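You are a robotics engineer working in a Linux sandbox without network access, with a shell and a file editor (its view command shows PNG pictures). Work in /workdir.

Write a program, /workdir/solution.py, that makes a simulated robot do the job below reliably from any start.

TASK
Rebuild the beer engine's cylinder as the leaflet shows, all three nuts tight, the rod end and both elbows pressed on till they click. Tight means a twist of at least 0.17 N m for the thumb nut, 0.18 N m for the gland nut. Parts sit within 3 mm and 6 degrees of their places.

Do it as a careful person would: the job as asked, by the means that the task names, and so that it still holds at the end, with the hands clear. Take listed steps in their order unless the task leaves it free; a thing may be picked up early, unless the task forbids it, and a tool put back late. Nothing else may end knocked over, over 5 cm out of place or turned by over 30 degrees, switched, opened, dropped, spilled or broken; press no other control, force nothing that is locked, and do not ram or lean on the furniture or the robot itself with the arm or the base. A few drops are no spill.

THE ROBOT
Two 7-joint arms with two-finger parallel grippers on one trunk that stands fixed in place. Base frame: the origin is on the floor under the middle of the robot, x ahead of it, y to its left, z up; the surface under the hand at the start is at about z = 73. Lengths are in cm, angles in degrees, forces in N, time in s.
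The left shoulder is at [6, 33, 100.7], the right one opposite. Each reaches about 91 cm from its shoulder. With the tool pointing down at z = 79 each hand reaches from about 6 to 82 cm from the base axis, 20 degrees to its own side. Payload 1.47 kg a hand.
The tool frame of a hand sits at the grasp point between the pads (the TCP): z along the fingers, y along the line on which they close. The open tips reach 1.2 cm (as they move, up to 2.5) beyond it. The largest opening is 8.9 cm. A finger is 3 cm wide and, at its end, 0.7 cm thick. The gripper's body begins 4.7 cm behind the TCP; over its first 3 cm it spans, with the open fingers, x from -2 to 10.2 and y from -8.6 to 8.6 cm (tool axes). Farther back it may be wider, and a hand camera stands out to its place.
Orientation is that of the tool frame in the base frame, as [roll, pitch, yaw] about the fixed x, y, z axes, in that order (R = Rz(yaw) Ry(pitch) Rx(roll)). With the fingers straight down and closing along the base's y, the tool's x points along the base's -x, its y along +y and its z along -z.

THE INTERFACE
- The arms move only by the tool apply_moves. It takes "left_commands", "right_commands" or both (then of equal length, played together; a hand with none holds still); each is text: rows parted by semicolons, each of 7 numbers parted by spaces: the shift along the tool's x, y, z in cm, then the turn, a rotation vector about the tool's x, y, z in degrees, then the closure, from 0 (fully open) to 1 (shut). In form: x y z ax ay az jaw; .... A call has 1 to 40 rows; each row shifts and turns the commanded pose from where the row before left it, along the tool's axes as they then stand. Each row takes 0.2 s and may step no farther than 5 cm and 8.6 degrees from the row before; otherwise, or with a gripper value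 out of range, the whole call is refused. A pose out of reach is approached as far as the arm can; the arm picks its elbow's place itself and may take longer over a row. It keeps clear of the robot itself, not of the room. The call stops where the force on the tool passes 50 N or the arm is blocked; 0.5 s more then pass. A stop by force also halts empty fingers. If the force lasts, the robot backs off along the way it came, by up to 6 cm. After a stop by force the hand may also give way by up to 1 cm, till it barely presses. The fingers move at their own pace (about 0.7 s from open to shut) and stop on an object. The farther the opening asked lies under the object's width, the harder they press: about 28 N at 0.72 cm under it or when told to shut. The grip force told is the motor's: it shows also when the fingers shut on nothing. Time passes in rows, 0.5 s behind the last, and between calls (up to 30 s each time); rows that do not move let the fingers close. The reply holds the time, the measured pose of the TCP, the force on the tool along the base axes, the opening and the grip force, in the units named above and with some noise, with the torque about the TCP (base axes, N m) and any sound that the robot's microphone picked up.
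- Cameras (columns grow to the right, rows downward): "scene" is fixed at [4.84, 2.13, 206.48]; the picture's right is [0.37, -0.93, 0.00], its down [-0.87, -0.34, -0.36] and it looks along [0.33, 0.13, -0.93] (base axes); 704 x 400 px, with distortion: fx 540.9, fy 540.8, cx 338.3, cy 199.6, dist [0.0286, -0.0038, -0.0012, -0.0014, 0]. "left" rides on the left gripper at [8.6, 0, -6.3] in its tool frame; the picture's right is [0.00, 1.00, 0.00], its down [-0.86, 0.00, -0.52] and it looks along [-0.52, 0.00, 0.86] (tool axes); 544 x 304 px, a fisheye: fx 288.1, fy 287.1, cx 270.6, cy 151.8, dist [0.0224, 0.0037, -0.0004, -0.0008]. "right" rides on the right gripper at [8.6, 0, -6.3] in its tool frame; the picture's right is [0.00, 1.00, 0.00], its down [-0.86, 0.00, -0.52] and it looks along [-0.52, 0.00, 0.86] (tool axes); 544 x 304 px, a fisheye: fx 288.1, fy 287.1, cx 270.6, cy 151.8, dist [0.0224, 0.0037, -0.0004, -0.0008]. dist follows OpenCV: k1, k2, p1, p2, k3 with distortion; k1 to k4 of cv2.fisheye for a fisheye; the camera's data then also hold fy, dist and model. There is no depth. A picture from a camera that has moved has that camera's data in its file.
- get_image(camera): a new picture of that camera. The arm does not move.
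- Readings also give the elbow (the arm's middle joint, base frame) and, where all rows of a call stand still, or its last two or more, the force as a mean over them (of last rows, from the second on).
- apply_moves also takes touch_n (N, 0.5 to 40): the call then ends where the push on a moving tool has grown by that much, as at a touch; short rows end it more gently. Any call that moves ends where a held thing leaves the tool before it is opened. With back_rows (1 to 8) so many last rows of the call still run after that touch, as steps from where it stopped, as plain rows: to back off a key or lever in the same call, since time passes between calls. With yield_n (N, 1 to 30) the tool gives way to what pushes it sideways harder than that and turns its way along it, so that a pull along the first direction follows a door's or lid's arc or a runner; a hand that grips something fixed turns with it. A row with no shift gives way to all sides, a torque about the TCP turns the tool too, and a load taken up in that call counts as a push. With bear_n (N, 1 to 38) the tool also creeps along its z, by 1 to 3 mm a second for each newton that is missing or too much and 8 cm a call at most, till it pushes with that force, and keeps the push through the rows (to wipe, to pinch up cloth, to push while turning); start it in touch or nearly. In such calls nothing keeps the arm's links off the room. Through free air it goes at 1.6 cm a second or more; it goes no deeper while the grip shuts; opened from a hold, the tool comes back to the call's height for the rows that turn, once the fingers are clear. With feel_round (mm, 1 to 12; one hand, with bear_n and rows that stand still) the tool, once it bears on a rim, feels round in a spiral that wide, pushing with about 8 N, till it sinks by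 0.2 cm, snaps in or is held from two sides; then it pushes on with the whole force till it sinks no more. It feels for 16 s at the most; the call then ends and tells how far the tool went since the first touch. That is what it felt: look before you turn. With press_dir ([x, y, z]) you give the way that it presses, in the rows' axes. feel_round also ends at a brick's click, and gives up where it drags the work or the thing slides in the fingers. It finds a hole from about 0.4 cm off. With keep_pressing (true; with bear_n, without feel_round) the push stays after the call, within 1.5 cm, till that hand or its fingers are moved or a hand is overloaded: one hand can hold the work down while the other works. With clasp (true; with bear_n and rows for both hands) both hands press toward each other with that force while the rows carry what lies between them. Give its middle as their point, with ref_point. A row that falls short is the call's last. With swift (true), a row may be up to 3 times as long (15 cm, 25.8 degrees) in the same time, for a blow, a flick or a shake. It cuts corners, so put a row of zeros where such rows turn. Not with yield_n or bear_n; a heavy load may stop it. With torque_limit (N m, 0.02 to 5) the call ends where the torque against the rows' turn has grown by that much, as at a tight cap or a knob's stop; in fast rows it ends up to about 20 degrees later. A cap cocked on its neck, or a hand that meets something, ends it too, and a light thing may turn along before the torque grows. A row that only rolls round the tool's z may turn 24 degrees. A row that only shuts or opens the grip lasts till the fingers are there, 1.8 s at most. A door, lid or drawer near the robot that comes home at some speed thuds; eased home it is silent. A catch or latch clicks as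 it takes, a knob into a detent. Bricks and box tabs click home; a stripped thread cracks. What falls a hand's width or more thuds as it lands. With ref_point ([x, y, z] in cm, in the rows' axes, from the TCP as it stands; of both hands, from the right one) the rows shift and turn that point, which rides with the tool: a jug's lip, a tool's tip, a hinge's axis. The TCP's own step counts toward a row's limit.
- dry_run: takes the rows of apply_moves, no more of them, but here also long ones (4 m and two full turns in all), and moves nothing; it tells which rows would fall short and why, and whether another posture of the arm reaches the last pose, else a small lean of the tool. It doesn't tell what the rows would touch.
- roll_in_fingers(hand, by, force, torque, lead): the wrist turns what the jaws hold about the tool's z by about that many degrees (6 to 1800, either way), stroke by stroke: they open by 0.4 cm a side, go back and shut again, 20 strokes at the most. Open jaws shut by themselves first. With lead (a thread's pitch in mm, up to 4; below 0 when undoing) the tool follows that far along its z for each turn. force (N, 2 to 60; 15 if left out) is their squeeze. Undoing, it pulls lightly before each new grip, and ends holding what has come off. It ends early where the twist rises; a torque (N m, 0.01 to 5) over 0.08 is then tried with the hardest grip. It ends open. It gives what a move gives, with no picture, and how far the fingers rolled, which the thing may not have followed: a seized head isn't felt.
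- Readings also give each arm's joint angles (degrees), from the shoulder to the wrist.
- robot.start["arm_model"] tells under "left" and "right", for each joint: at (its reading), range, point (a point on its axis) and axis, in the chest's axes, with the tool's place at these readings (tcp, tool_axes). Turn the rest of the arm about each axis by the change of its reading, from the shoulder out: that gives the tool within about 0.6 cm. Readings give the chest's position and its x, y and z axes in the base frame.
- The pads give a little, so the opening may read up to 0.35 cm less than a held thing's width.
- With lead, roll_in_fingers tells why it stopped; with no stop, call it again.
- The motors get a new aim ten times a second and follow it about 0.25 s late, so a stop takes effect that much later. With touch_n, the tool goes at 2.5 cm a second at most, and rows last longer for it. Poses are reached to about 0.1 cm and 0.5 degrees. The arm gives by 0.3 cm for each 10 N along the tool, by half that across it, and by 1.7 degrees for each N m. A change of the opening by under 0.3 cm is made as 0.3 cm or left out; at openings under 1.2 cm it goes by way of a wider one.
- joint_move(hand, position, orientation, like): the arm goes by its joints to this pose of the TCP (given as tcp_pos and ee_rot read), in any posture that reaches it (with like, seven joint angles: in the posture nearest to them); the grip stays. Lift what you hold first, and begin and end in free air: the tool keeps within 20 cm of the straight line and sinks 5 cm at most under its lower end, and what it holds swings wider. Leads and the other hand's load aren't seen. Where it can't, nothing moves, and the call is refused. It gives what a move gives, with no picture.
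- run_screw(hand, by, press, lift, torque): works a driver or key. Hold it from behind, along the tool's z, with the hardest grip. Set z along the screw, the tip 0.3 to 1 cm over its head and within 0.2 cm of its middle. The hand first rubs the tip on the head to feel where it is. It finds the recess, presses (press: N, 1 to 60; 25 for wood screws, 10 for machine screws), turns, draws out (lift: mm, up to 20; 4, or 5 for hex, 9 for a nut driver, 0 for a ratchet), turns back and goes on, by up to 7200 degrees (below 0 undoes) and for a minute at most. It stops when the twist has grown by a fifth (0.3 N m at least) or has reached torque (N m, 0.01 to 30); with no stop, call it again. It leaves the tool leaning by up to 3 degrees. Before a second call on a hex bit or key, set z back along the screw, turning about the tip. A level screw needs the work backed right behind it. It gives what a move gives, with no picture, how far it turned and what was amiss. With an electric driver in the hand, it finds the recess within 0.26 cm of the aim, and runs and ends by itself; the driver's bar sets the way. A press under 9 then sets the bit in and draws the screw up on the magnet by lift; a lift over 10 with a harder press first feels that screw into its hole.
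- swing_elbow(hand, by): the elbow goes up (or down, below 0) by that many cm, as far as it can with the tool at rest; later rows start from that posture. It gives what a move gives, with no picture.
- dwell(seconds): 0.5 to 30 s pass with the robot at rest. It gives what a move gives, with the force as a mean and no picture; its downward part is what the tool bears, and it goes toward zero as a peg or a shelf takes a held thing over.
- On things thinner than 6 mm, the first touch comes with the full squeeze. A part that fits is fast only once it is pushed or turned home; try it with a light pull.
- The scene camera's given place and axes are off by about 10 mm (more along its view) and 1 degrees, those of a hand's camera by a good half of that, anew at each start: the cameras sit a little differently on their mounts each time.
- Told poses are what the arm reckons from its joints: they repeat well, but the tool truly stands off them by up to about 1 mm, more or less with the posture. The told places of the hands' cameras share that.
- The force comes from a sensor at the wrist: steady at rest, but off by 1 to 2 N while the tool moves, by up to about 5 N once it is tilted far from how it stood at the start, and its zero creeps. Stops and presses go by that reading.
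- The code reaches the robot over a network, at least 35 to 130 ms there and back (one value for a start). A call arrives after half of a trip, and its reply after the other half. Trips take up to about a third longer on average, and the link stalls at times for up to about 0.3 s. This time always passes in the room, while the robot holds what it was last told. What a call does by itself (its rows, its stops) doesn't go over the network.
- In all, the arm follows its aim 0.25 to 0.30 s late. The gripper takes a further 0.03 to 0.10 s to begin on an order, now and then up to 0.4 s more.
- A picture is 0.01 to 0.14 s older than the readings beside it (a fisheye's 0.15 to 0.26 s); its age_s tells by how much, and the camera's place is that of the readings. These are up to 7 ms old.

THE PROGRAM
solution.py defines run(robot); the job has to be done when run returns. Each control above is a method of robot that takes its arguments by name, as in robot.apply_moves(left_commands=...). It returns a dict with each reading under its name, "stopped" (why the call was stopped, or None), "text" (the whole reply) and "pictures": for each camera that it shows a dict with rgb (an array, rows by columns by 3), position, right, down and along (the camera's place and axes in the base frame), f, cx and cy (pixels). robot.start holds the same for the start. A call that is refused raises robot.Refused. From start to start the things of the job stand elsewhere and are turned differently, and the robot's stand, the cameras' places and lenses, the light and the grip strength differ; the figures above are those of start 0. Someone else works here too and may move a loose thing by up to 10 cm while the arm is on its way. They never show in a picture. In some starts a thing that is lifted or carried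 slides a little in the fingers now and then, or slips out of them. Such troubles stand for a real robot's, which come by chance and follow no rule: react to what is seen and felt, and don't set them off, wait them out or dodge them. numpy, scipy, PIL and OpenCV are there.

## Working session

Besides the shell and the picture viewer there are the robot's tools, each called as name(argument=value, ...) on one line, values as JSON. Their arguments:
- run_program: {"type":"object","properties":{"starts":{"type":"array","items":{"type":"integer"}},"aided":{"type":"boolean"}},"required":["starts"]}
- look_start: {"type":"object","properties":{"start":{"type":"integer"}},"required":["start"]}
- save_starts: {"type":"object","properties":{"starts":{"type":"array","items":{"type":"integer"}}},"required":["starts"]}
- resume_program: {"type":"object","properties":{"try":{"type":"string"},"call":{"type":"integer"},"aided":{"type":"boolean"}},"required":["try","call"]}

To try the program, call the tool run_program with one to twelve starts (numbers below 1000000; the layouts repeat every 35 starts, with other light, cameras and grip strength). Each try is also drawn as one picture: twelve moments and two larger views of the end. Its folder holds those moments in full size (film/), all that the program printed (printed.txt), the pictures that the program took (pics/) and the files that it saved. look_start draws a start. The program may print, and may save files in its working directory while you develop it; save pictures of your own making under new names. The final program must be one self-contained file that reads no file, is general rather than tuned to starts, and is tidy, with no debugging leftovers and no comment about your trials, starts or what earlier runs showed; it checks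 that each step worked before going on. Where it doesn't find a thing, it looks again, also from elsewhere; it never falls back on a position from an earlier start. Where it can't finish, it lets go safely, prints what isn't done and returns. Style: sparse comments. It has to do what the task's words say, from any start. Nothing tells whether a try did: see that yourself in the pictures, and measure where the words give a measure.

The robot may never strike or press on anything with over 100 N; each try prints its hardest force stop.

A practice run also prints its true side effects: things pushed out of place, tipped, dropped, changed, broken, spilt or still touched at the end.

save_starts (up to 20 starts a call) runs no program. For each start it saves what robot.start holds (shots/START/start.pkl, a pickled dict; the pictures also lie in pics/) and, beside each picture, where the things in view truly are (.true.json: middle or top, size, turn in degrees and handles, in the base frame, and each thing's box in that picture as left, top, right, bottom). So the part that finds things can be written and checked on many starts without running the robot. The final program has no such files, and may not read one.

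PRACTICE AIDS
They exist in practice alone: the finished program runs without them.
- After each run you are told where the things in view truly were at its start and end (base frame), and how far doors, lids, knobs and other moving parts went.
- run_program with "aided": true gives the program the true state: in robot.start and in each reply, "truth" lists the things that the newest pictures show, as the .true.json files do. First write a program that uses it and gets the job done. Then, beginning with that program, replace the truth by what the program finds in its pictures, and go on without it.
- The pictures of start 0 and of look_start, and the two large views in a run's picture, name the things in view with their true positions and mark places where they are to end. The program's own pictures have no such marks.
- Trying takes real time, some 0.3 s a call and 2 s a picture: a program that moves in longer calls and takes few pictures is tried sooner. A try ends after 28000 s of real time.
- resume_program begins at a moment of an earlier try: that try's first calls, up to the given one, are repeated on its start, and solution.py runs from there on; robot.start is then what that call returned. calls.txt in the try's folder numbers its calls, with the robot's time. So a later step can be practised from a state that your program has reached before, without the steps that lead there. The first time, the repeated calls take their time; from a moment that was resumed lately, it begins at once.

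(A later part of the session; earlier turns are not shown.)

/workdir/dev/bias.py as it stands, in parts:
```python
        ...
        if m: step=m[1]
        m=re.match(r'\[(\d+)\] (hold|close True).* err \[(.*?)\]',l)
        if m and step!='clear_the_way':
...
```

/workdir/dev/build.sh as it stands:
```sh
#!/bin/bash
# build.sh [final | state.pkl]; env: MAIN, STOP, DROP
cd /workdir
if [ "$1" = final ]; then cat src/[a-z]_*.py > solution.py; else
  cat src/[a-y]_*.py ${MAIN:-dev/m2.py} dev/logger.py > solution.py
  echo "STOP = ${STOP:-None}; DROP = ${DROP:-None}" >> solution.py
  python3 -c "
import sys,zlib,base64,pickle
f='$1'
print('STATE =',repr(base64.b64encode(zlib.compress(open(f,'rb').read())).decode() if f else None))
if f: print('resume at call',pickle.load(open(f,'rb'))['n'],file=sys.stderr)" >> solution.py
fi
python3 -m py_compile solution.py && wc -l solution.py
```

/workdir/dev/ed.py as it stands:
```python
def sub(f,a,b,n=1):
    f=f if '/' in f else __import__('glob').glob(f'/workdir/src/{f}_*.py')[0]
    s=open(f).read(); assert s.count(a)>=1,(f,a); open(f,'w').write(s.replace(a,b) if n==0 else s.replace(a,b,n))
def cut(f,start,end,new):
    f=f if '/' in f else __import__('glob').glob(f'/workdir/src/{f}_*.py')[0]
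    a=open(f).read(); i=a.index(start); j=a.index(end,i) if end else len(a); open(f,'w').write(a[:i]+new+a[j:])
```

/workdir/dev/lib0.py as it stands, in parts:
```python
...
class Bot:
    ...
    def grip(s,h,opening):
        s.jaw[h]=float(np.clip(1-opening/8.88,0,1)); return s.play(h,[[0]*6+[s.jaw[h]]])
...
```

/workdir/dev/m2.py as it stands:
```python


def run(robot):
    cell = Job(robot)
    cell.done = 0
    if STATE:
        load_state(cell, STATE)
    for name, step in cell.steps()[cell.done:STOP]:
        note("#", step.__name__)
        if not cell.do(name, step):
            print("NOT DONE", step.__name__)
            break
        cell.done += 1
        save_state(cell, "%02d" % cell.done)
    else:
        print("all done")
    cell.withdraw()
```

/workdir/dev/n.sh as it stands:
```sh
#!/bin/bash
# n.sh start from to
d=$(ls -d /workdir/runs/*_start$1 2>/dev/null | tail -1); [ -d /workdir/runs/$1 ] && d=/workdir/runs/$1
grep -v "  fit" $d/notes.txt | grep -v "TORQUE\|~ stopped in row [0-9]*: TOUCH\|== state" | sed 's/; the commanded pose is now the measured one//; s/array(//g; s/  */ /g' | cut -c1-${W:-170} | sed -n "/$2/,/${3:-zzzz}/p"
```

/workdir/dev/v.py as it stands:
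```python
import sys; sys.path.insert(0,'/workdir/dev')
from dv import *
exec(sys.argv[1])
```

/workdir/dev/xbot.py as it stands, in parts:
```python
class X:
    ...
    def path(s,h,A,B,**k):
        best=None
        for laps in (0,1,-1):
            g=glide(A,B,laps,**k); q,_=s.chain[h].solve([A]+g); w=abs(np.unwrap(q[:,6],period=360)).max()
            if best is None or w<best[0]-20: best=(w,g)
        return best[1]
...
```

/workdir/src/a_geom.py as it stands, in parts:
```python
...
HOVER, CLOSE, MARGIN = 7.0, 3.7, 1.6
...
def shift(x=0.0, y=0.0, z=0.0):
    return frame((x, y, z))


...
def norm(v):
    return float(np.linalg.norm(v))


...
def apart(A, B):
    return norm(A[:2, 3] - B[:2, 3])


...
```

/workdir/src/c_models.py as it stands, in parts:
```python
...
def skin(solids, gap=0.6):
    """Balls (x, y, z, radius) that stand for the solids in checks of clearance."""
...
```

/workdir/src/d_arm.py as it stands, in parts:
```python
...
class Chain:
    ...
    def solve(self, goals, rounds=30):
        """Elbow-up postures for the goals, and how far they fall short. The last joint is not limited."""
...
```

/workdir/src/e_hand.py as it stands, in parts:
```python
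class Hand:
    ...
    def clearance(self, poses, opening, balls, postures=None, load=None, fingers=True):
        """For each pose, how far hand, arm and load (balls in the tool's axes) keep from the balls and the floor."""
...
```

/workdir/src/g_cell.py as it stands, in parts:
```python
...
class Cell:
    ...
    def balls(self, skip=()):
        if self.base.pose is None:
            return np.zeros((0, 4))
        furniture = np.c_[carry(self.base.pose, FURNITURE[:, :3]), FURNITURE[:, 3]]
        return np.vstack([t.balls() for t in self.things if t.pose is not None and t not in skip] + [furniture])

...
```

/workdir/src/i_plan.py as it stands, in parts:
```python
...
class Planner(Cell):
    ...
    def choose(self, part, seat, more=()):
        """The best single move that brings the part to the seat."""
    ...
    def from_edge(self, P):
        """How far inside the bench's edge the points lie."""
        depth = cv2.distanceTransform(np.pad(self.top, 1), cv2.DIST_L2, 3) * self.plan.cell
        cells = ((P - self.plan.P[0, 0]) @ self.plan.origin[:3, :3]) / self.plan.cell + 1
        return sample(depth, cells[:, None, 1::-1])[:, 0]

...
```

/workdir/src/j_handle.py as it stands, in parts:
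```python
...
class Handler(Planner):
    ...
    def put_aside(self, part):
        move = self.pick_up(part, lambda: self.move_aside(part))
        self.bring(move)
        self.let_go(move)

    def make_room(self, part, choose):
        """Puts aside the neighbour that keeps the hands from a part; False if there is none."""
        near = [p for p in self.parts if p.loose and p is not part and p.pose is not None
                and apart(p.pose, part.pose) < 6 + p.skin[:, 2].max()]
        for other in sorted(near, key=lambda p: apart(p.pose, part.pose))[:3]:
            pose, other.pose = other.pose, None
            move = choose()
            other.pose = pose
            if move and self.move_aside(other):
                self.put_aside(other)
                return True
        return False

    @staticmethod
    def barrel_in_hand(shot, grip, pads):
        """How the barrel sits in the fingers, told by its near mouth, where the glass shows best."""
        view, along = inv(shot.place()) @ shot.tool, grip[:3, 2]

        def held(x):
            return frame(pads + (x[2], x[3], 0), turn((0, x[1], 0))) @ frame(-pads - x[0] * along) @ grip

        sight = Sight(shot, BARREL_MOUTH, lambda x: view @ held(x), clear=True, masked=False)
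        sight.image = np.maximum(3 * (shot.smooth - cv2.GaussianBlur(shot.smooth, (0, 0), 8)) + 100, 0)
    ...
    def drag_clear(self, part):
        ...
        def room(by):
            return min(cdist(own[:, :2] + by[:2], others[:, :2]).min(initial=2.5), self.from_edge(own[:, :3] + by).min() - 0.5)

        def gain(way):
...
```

```bash
cd /workdir && cat src/d_arm.py | sed -n 28,83p; python3 dev/v.py "
c,S=cell_of('046_start2035','02')
ks=[k for k in sorted(S) if 54<k<80]
show_pics('046_start2035',ks[:3])
p=part_of(c,'inlet valve')
c.identify([p],[S[k] for k in ks],p.centre,True)
print(p.centre,p.pose[:3,2], carry(inv(c.base.pose),c.leaflet.pose[:3,3]), [h.name for h in c.workers],[h.chain.shoulder for h in c.hands])
pickle.dump(p.pose,open('/tmp/vp.pkl','wb'))
h=c.hands[0]
for g in lying_grips(p,p.pose):
    T=p.variants(p.pose)[0]@g.pose
    q,sh=h.chain.solve([T]); print(round(g.width,1),T[:3,2].round(2),'short',sh.round(1),'ease',h.chain.ease(q,sh).round(2),'room',h.clearance([T],g.gap,c.balls([p]),q).round(1), h.clearance([T],g.gap,c.balls(c.parts),q).round(1))
"
```

```text
    def __init__(self, model, chest):
        self.zero = np.array(model["at"], float)
        self.range = np.array(model["range"], float)
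        self.points = carry(chest, model["point"])
        self.axes = unit(np.array(model["axis"], float) @ chest[:3, :3].T)
        u, _, v = np.linalg.svd(np.array(model["tool_axes"], float).T)
        self.tool = chest @ frame(model["tcp"], u @ v)
        self.cross = np.array([np.cross(np.eye(3), a) for a in self.axes])
        self.shoulder = self.points[0]

    def forward(self, q):
        a = np.radians(q - self.zero)[..., None, None]
        turns = np.eye(3) + np.sin(a) * self.cross + (1 - np.cos(a)) * (self.cross @ self.cross)
        R, t = np.tile(np.eye(3), (len(q), 1, 1)), np.zeros((len(q), 3))
        points, axes = [], []
        for i in range(7):
            points.append(R @ self.points[i] + t)
            axes.append(R @ self.axes[i])
            R = R @ turns[:, i]
            t = points[-1] - R @ self.points[i]
        T = np.tile(np.eye(4), (len(q), 1, 1))
        T[:, :3, :3], T[:, :3, 3] = R @ self.tool[:3, :3], R @ self.tool[:3, 3] + t
        return T, np.stack(points, 1), np.stack(axes, 1)

    def solve(self, goals, rounds=30):
        """Elbow-up postures for the goals, and how far they fall short. The last joint is not limited."""
        goals = np.array(goals).reshape(-1, 4, 4)
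        wrist = goals[:, :3, 3] - 24.7 * goals[:, :3, 2] - self.shoulder
        q = np.tile([0.0, 10.0, 0.0, 100.0, 0.0, 70.0, 0.0], (len(goals), 1))
        sense = self.axes[0][2]
        straight = self.forward(q[:1])[0][0, :3, 3] - self.shoulder
        q[:, 0] = sense * wrap(np.degrees(np.arctan2(wrist[:, 1], wrist[:, 0])) - heading(straight))
        moving = [0, 1, 3, 4, 5]
        for _ in range(rounds):
            T, points, axes = self.forward(q)
            z = T[:, :3, 2]
            miss = np.c_[(goals[:, :3, 3] - T[:, :3, 3]) / 25, goals[:, :3, 2] - z]
            J = np.concatenate([np.cross(axes, T[:, None, :3, 3] - points) / 25, np.cross(axes, z[:, None])], 2)
            J = J[:, moving]
            d = np.degrees(np.linalg.solve(J @ J.transpose(0, 2, 1) + 2e-3 * np.eye(5), J @ miss[..., None]))[..., 0]
            q[:, moving] += d / np.maximum(1, abs(d).max(1, keepdims=True) / 20)
            q = np.clip(q, np.maximum(self.range[:, 0], [-170, -110, 0, 22, -120, -80, 0]), self.range[:, 1])
            if abs(d).max() < 0.05:
                break
        T, _, axes = self.forward(q)
        x, want = T[:, :3, 0], goals[:, :3, 0]
        q[:, 6] = np.degrees(np.arctan2((np.cross(x, want) * axes[:, 6]).sum(1), (x * want).sum(1)))
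        short = np.linalg.norm(goals[:, :3, 3] - T[:, :3, 3], axis=1)
        return q, short + 25 * np.linalg.norm(goals[:, :3, 2] - T[:, :3, 2], axis=1)

    def ease(self, q, short):
        """At least 1 where postures are well inside what the arm can do, below 0 where they are not."""
        room = np.minimum(q - self.range[:, 0], self.range[:, 1] - q)
        return np.min([1 - short / 0.15 + 9 * (short < 0.05), (q[:, 3] - 30) / 14, (q[:, 5] - 6) / 14,
                       (room[:, 6] - 8) / 20, (room[:, [0, 1, 3, 5]].min(1) - 10) / 15,
                       (115 - abs(q[:, 4])) / 20], axis=0)
[84.505 20.294 74.222] [ 0.793 -0.364 -0.489] [21.491  1.412  0.101] ['left', 'right'] [array([  6.  ,  33.01, 100.7 ]), array([  6.  , -32.99, 100.7 ])]
2.3 [-0.02  0.01 -1.  ] short [8.6] ease [-56.55] room [0.3] [3.]
2.3 [-0.19  0.09 -0.98] short [13.6] ease [-90.] room [1.6] [3.]
2.3 [ 0.19 -0.09 -0.98] short [19.6] ease [-129.4] room [-3.6] [3.]
2.3 [-0.38  0.18 -0.91] short [18.2] ease [-120.57] room [1.9] [1.9]
2.3 [ 0.38 -0.18 -0.91] short [0.] ease [0.62] room [-4.3] [3.]
2.3 [-0.52  0.24 -0.82] short [22.6] ease [-149.34] room [-0.3] [-0.3]
2.3 [ 0.52 -0.24 -0.82] short [0.] ease [0.86] room [-2.7] [2.2]
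2.3 [ 0.6  -0.27 -0.75] short [0.] ease [0.43] room [-3.1] [0.9]
2.3 [-0.64  0.29 -0.71] short [27.] ease [-178.68] room [-4.] [-4.]
2.3 [-0.7   0.32 -0.64] short [29.1] ease [-193.24] room [-4.3] [-4.3]
2.3 [-0.74  0.34 -0.57] short [31.3] ease [-207.58] room [-4.4] [-4.4]
2.3 [-0.81  0.37 -0.45] short [34.6] ease [-229.74] room [-5.4] [-5.4]
2.3 [ 0.02 -0.01 -1.  ] short [7.7] ease [-50.62] room [-0.1] [1.7]
2.3 [ 0.19 -0.09 -0.98] short [19.6] ease [-129.4] room [-3.6] [3.]
2.3 [-0.19  0.09 -0.98] short [13.6] ease [-90.] room [-1.] [-1.]
2.3 [ 0.38 -0.18 -0.91] short [0.] ease [1.75] room [-4.3] [3.]
2.3 [-0.38  0.18 -0.91] short [18.2] ease [-120.57] room [-0.9] [-0.9]
2.3 [ 0.52 -0.24 -0.82] short [0.] ease [0.86] room [-2.7] [3.]
2.3 [-0.52  0.24 -0.82] short [22.6] ease [-149.34] room [-0.4] [-0.4]
2.3 [-0.6   0.27 -0.75] short [25.2] ease [-166.94] room [-2.8] [-2.8]
2.3 [ 0.64 -0.29 -0.71] short [0.] ease [0.3] room [-4.3] [3.]
2.3 [ 0.7  -0.32 -0.64] short [0.] ease [0.3] room [-4.8] [3.]
2.3 [ 0.74 -0.34 -0.57] short [0.] ease [0.22] room [-4.9] [2.7]
2.3 [ 0.81 -0.37 -0.45] short [0.] ease [-0.92] room [-4.8] [1.2]
3.0 [-0.01 -0.02 -1.  ] short [8.2] ease [-53.85] room [0.3] [3.]
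3.0 [-0.09 -0.19 -0.98] short [9.8] ease [-64.33] room [-0.8] [2.9]
3.0 [ 0.09  0.19 -0.98] short [6.9] ease [-44.72] room [-1.3] [3.]
3.0 [-0.18 -0.38 -0.91] short [11.8] ease [-77.51] room [-1.2] [2.8]
3.0 [ 0.18  0.38 -0.91] short [5.4] ease [-35.1] room [-2.2] [3.]
3.0 [-0.24 -0.52 -0.82] short [12.8] ease [-84.19] room [-0.2] [2.7]
3.0 [ 0.24  0.52 -0.82] short [4.9] ease [-31.62] room [-2.5] [2.3]
3.0 [ 0.27  0.6  -0.75] short [8.] ease [-52.53] room [-2.5] [1.1]
3.0 [-0.29 -0.64 -0.71] short [15.9] ease [-105.13] room [-0.1] [2.7]
3.0 [-0.32 -0.7  -0.64] short [24.1] ease [-159.44] room [1.8] [2.2]
3.0 [-0.34 -0.74 -0.57] short [40.7] ease [-270.31] room [-9.3] [-9.3]
3.0 [-0.37 -0.81 -0.45] short [45.5] ease [-302.33] room [-15.8] [-15.8]
3.0 [ 0.01  0.02 -1.  ] short [8.] ease [-52.21] room [0.4] [3.]
3.0 [ 0.09  0.19 -0.98] short [6.9] ease [-44.72] room [-1.3] [3.]
3.0 [-0.09 -0.19 -0.98] short [9.8] ease [-64.33] room [-0.8] [2.9]
3.0 [ 0.18  0.38 -0.91] short [5.4] ease [-35.1] room [-2.2] [3.]
3.0 [-0.18 -0.38 -0.91] short [11.8] ease [-77.51] room [-1.2] [2.8]
3.0 [ 0.24  0.52 -0.82] short [4.9] ease [-31.62] room [-2.5] [3.]
3.0 [-0.24 -0.52 -0.82] short [12.8] ease [-84.19] room [-0.2] [2.3]
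3.0 [-0.27 -0.6  -0.75] short [20.2] ease [-133.48] room [-0.7] [1.1]
3.0 [ 0.29  0.64 -0.71] short [12.2] ease [-80.19] room [-2.5] [0.9]
3.0 [ 0.32  0.7  -0.64] short [16.3] ease [-107.88] room [-2.4] [0.]
3.0 [ 0.34  0.74 -0.57] short [19.3] ease [-127.79] room [-2.4] [-1.1]
3.0 [ 0.37  0.81 -0.45] short [22.4] ease [-148.23] room [-4.7] [-4.7]
```

View /tmp/m.png

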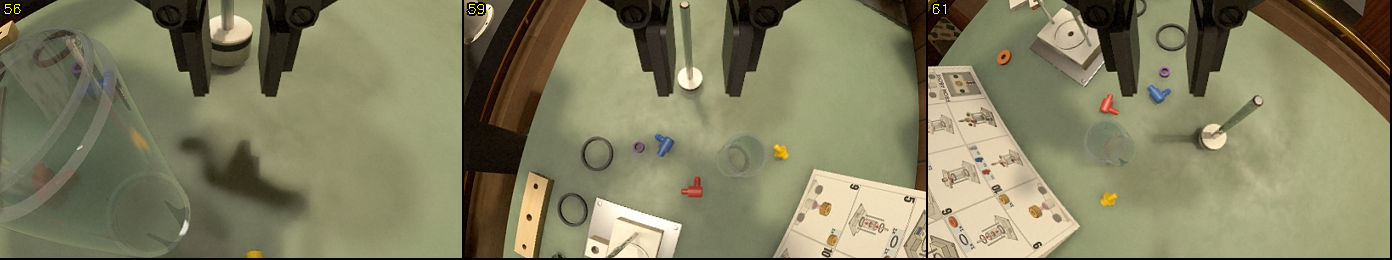

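```bash
cd /workdir && cat > /tmp/e1.py <<'EOF'
import sys; sys.path.insert(0,'dev')
from ed import *
cut('j', '''    def make_room(self, part, choose):''', '''    @staticmethod
    def barrel_in_hand''', '''    def make_room(self, part, choose):
        """Puts aside a neighbour that keeps the hands from a part, alone or with others; False if there is none."""
        near = sorted((p for p in self.parts if p.loose and p is not part and p.pose is not None
                       and apart(p.pose, part.pose) < 6 + 1.3 * p.skin[:, 2].max()), key=lambda p: apart(p.pose, part.pose))
        for group in [[p] for p in near[:3]] + [near] * (len(near) > 1):
            poses = [p.pose for p in group]
            for other in group:
                other.pose = None
            move = choose()
            for other, pose in zip(group, poses):
                other.pose = pose
            if move:
                way = [move.take, move.take @ shift(z=-HOVER)]
                postures = move.hand.chain.solve(way)[0]
                group.sort(key=lambda p: move.hand.clearance(way, move.grip.gap, p.balls(), postures).min())
                for other in filter(self.move_aside, group):
                    self.put_aside(other)
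                    return True
        return False

''')
sub('j', '''            return min(cdist(own[:, :2] + by[:2], others[:, :2]).min(initial=2.5), self.from_edge(own[:, :3] + by).min() - 0.5)
''', '''            reach = 76 - min(norm((part.centre + by - h.chain.shoulder)[:2]) for h in self.workers)
            gap = cdist(own[:, :2] + by[:2], others[:, :2]).min(initial=2.5)
            return min(gap, reach, self.from_edge(own[:, :3] + by).min() - 0.5)
''')
EOF
python3 /tmp/e1.py; for d in runs/046_* runs/043_* runs/038_* runs/035_* runs/034_*; do k=$(basename $d); W=120 dev/n.sh $k "# flap" "# upper" | grep "close\|lower\|!!" | head -14 | sed 's/\[[0-9]*\] //; s/\(lower [0-9.-]*\) \[[^]]*\]/\1/; s/err.*//; s/close True/c/; s/lower //; s/!!.*/!!/' | tr '\n' '|' | cut -c1-170 | sed "s/^/${k#*start} /"; echo; done | grep "17\.\|18\."; STOP=3 bash dev/build.sh runs/046_start2035/state_02.pkl
```

```text
2040 c 3.2 7.7 |17.98 |18.03 |17.97 |!!|0.12 |c 3.28 10.0 |17.94 |17.98 |17.92 |!!|0.05 |c 3.28 10.0 |12.78 |
2042 c 3.24 5.5 |!!|c 1.45 2.1 |-0.02 |c 3.2 5.5 |17.93 |12.87 |
2045 c 3.25 10.1 |17.86 |12.84 |
2032 c 3.2 7.2 |17.98 |12.78 |
2055 c 3.23 7.0 |17.91 |12.88 |
2057 c 3.24 10.3 |18.00 |12.80 |
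2064 c 3.23 6.7 |17.99 |12.77 |
1018 c 3.25 9.6 |17.99 |12.79 |
17 c 3.28 6.6 |17.86 |17.89 |12.79 |
18 c 3.23 10.2 |18.02 |12.81 |
22 c 3.29 6.7 |17.93 |12.75 |
6 c 3.15 8.6 |17.92 |17.91 |17.94 |!!|-0.04 |c 3.2 7.1 |12.84 |
3205 solution.pyresume at call 50
```

resume_program(try="046_start2035", call=50, aided=true)

```text
start 2035: the program ran to its end; ended at 3923 s after 1263 calls; force stops 0; side effects: none; picture: runs/047_start2035/film.png
truly, at the start (base frame, cm): inlet valve middle [74.5, 24.5, 74.4], turned 147.0 degrees; barrel seal middle [53.2, 1.2, 73.3], turned 34.0 degrees; barrel seal middle [55.0, 12.0, 73.3], turned 84.0 degrees; cylinder barrel middle [77.2, 17.0, 78.9], turned 148.0 degrees; piston middle [67.1, 28.1, 83.5], turned -30.0 degrees; piston flap middle [76.7, -15.0, 73.4], turned -152.0 degrees; top end middle [61.1, -21.5, 75.2], turned 148.0 degrees; rod seal middle [61.9, 15.1, 73.5], turned -5.0 degrees; thumb nut middle [47.9, -20.9, 73.9], turned 154.0 degrees; thumb nut middle [46.2, -16.2, 73.9], turned 99.0 degrees; gland nut middle [47.4, -28.1, 74.0], turned -172.0 degrees; rod end middle [52.1, -9.3, 73.9], turned -128.0 degrees; inlet elbow middle [65.5, 16.5, 73.7], turned 163.0 degrees; outlet elbow middle [72.0, 11.2, 73.7], turned 104.0 degrees
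truly, at the end (base frame, cm): inlet valve middle [84.5, 20.3, 74.1], turned 14.0 degrees; barrel seal middle [53.2, 1.2, 73.3], turned 34.0 degrees; barrel seal middle [55.0, 12.0, 73.3], turned 84.0 degrees; cylinder barrel middle [77.2, 17.0, 78.9], turned 148.0 degrees; piston middle [55.8, 26.9, 83.5], turned -30.0 degrees; piston flap middle [76.7, -15.0, 73.4], turned -152.0 degrees; top end middle [61.1, -21.5, 75.2], turned 148.0 degrees; rod seal middle [61.9, 15.1, 73.5], turned -5.0 degrees; thumb nut middle [47.9, -20.9, 73.9], turned 154.0 degrees; thumb nut middle [46.2, -16.2, 73.9], turned 99.0 degrees; gland nut middle [47.4, -28.1, 74.0], turned -172.0 degrees; rod end middle [52.1, -9.3, 73.9], turned -128.0 degrees; inlet elbow middle [65.5, 16.5, 73.7], turned 163.0 degrees; outlet elbow middle [72.0, 11.2, 73.7], turned 104.0 degrees
valve: the inlet valve could not be taken
valve: the inlet valve could not be taken
valve: the inlet valve could not be taken
valve: the inlet valve could not be taken
valve: the inlet valve could not be taken
valve: the inlet valve could not be taken
valve: the inlet valve could not be taken
valve: dev time cap
valve: dev time cap
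NOT DONE valve
SystemError: dev time cap
real 10072 cpu 7912
```

```bash
cd /workdir && W=150 dev/n.sh 047_start2035 "# valve" | grep -v "aside.*None\|no move" | head -32
```

```text
[50] # valve
[50] move inlet valve left p0 w1.4 s3.7 
[79] sought [('inlet valve', [18.7, 23.3, 1.2]), 120, '(18.7,23.3,-0.7-3.0 y14 t111)')] merit 0.92 n 63
[79] move inlet valve left p145 w2.3 s9.3 via [-17.4 27.3 1.6]
[79] aside piston ('left', 'lean 0 w1.0 g3.5 c0.0 s6.5') (1.3,31.1,0.0-21.0 y-30 t0)
[79] aside piston ('left', 'lean 0 w1.0 g3.5 c0.0 s6.5') (1.3,31.1,0.0-21.0 y-30 t0)
[87] close True 1.0 28.1 err [ 0.03 0.02 -0. ] tilt 0/0
[89] hold err [ 0.05 -0.01 0.02] tilt 0/0
[92] hold err [ 0.08 -0.04 -0.04] tilt 0/0
[95] lower -0.04 [-0.12 0.14 2.27] err [ 0.07 -0.02 -0.02] tilt 0/0
[97] move inlet valve left p145 w2.3 s9.3 via [-17.4 27.3 1.6]
[97] aside piston ('left', 'lean 0 w1.0 g3.5 c0.0 s6.5') (-9.9,30.0,0.0-21.0 y-30 t0)
[97] aside piston ('left', 'lean 0 w1.0 g3.5 c0.0 s6.5') (-9.9,30.0,0.0-21.0 y-30 t0)
[105] close True 1.0 28.1 err [ 0.09 0.02 -0. ] tilt 0/0
[107] hold err [ 0.21 -0.02 -0.04] tilt 1/0
[110] hold err [ 0.2 0.01 -0.06] tilt 1/0
[113] lower 0.02 [-0.04 0.32 1.48] err [ 0.14 -0.05 -0.09] tilt 1/0
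[115] move inlet valve left p145 w2.3 s9.3 via [-17.4 27.3 1.6]
[115] aside piston ('left', 'lean 0 w1.0 g3.5 c0.0 s6.5') (-10.0,29.9,0.0-21.0 y-30 t0)
[115] aside piston ('left', 'lean 0 w1.0 g3.5 c0.0 s6.5') (-10.0,29.9,0.0-21.0 y-30 t0)
[123] close True 1.0 28.0 err [ 0.04 0.07 -0. ] tilt 0/0
[125] hold err [ 0.03 0.02 -0.04] tilt 0/0
[128] hold err [0.1 0.04 0.02] tilt 0/0
[131] lower -0.07 [0.13 0.29 2.58] err [0.07 0.07 0.01] tilt 0/0
[133] move inlet valve left p145 w2.3 s9.3 via [-17.4 27.3 1.6]
[133] aside piston ('left', 'lean 0 w1.0 g3.5 c0.0 s6.5') (-10.0,30.0,0.0-21.0 y-30 t0)
[133] aside piston ('left', 'lean 0 w1.0 g3.5 c0.0 s6.5') (-10.0,30.0,0.0-21.0 y-30 t0)
[141] close True 1.0 27.6 err [ 0.08 0.06 -0. ] tilt 0/0
[143] hold err [ 0.05 0.01 -0.02] tilt 0/0
[146] hold err [ 0.05 -0.02 0.04] tilt 0/0
[149] lower -0.07 [-0.34 0.25 3.15] err [0.08 0.01 0.01] tilt 0/0
[151] move inlet valve left p145 w2.3 s9.3 via [-17.4 27.3 1.6]
```

```bash
cd /workdir && wc -l src/*.py && diff -r src dev/keep/v38 | head -150
```

```text
   224 src/a_geom.py
   191 src/b_shot.py
   177 src/c_models.py
    83 src/d_arm.py
   356 src/e_hand.py
   442 src/f_find.py
   194 src/g_cell.py
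   152 src/h_grips.py
   210 src/i_plan.py
   594 src/j_handle.py
    85 src/k_nuts.py
   261 src/l_job.py
     9 src/z_run.py
  2978 total
diff -r src/j_handle.py dev/keep/v38/j_handle.py
111,117c111,115
<         """Puts aside a neighbour that keeps the hands from a part, alone or with others; False if there is none."""
<         near = sorted((p for p in self.parts if p.loose and p is not part and p.pose is not None
<                        and apart(p.pose, part.pose) < 6 + 1.3 * p.skin[:, 2].max()), key=lambda p: apart(p.pose, part.pose))
<         for group in [[p] for p in near[:3]] + [near] * (len(near) > 1):
<             poses = [p.pose for p in group]
<             for other in group:
<                 other.pose = None
---
>         """Puts aside the neighbour that keeps the hands from a part; False if there is none."""
>         near = [p for p in self.parts if p.loose and p is not part and p.pose is not None
>                 and apart(p.pose, part.pose) < 6 + p.skin[:, 2].max()]
>         for other in sorted(near, key=lambda p: apart(p.pose, part.pose))[:3]:
>             pose, other.pose = other.pose, None
119,127c117,120
<             for other, pose in zip(group, poses):
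<                 other.pose = pose
<             if move:
<                 way = [move.take, move.take @ shift(z=-HOVER)]
<                 postures = move.hand.chain.solve(way)[0]
<                 group.sort(key=lambda p: move.hand.clearance(way, move.grip.gap, p.balls(), postures).min())
<                 for other in filter(self.move_aside, group):
<                     self.put_aside(other)
<                     return True
---
>             other.pose = pose
>             if move and self.move_aside(other):
>                 self.put_aside(other)
>                 return True
495,497c488
<             reach = 76 - min(norm((part.centre + by - h.chain.shoulder)[:2]) for h in self.workers)
<             gap = cdist(own[:, :2] + by[:2], others[:, :2]).min(initial=2.5)
<             return min(gap, reach, self.from_edge(own[:, :3] + by).min() - 0.5)
---
>             return min(cdist(own[:, :2] + by[:2], others[:, :2]).min(initial=2.5), self.from_edge(own[:, :3] + by).min() - 0.5)
```

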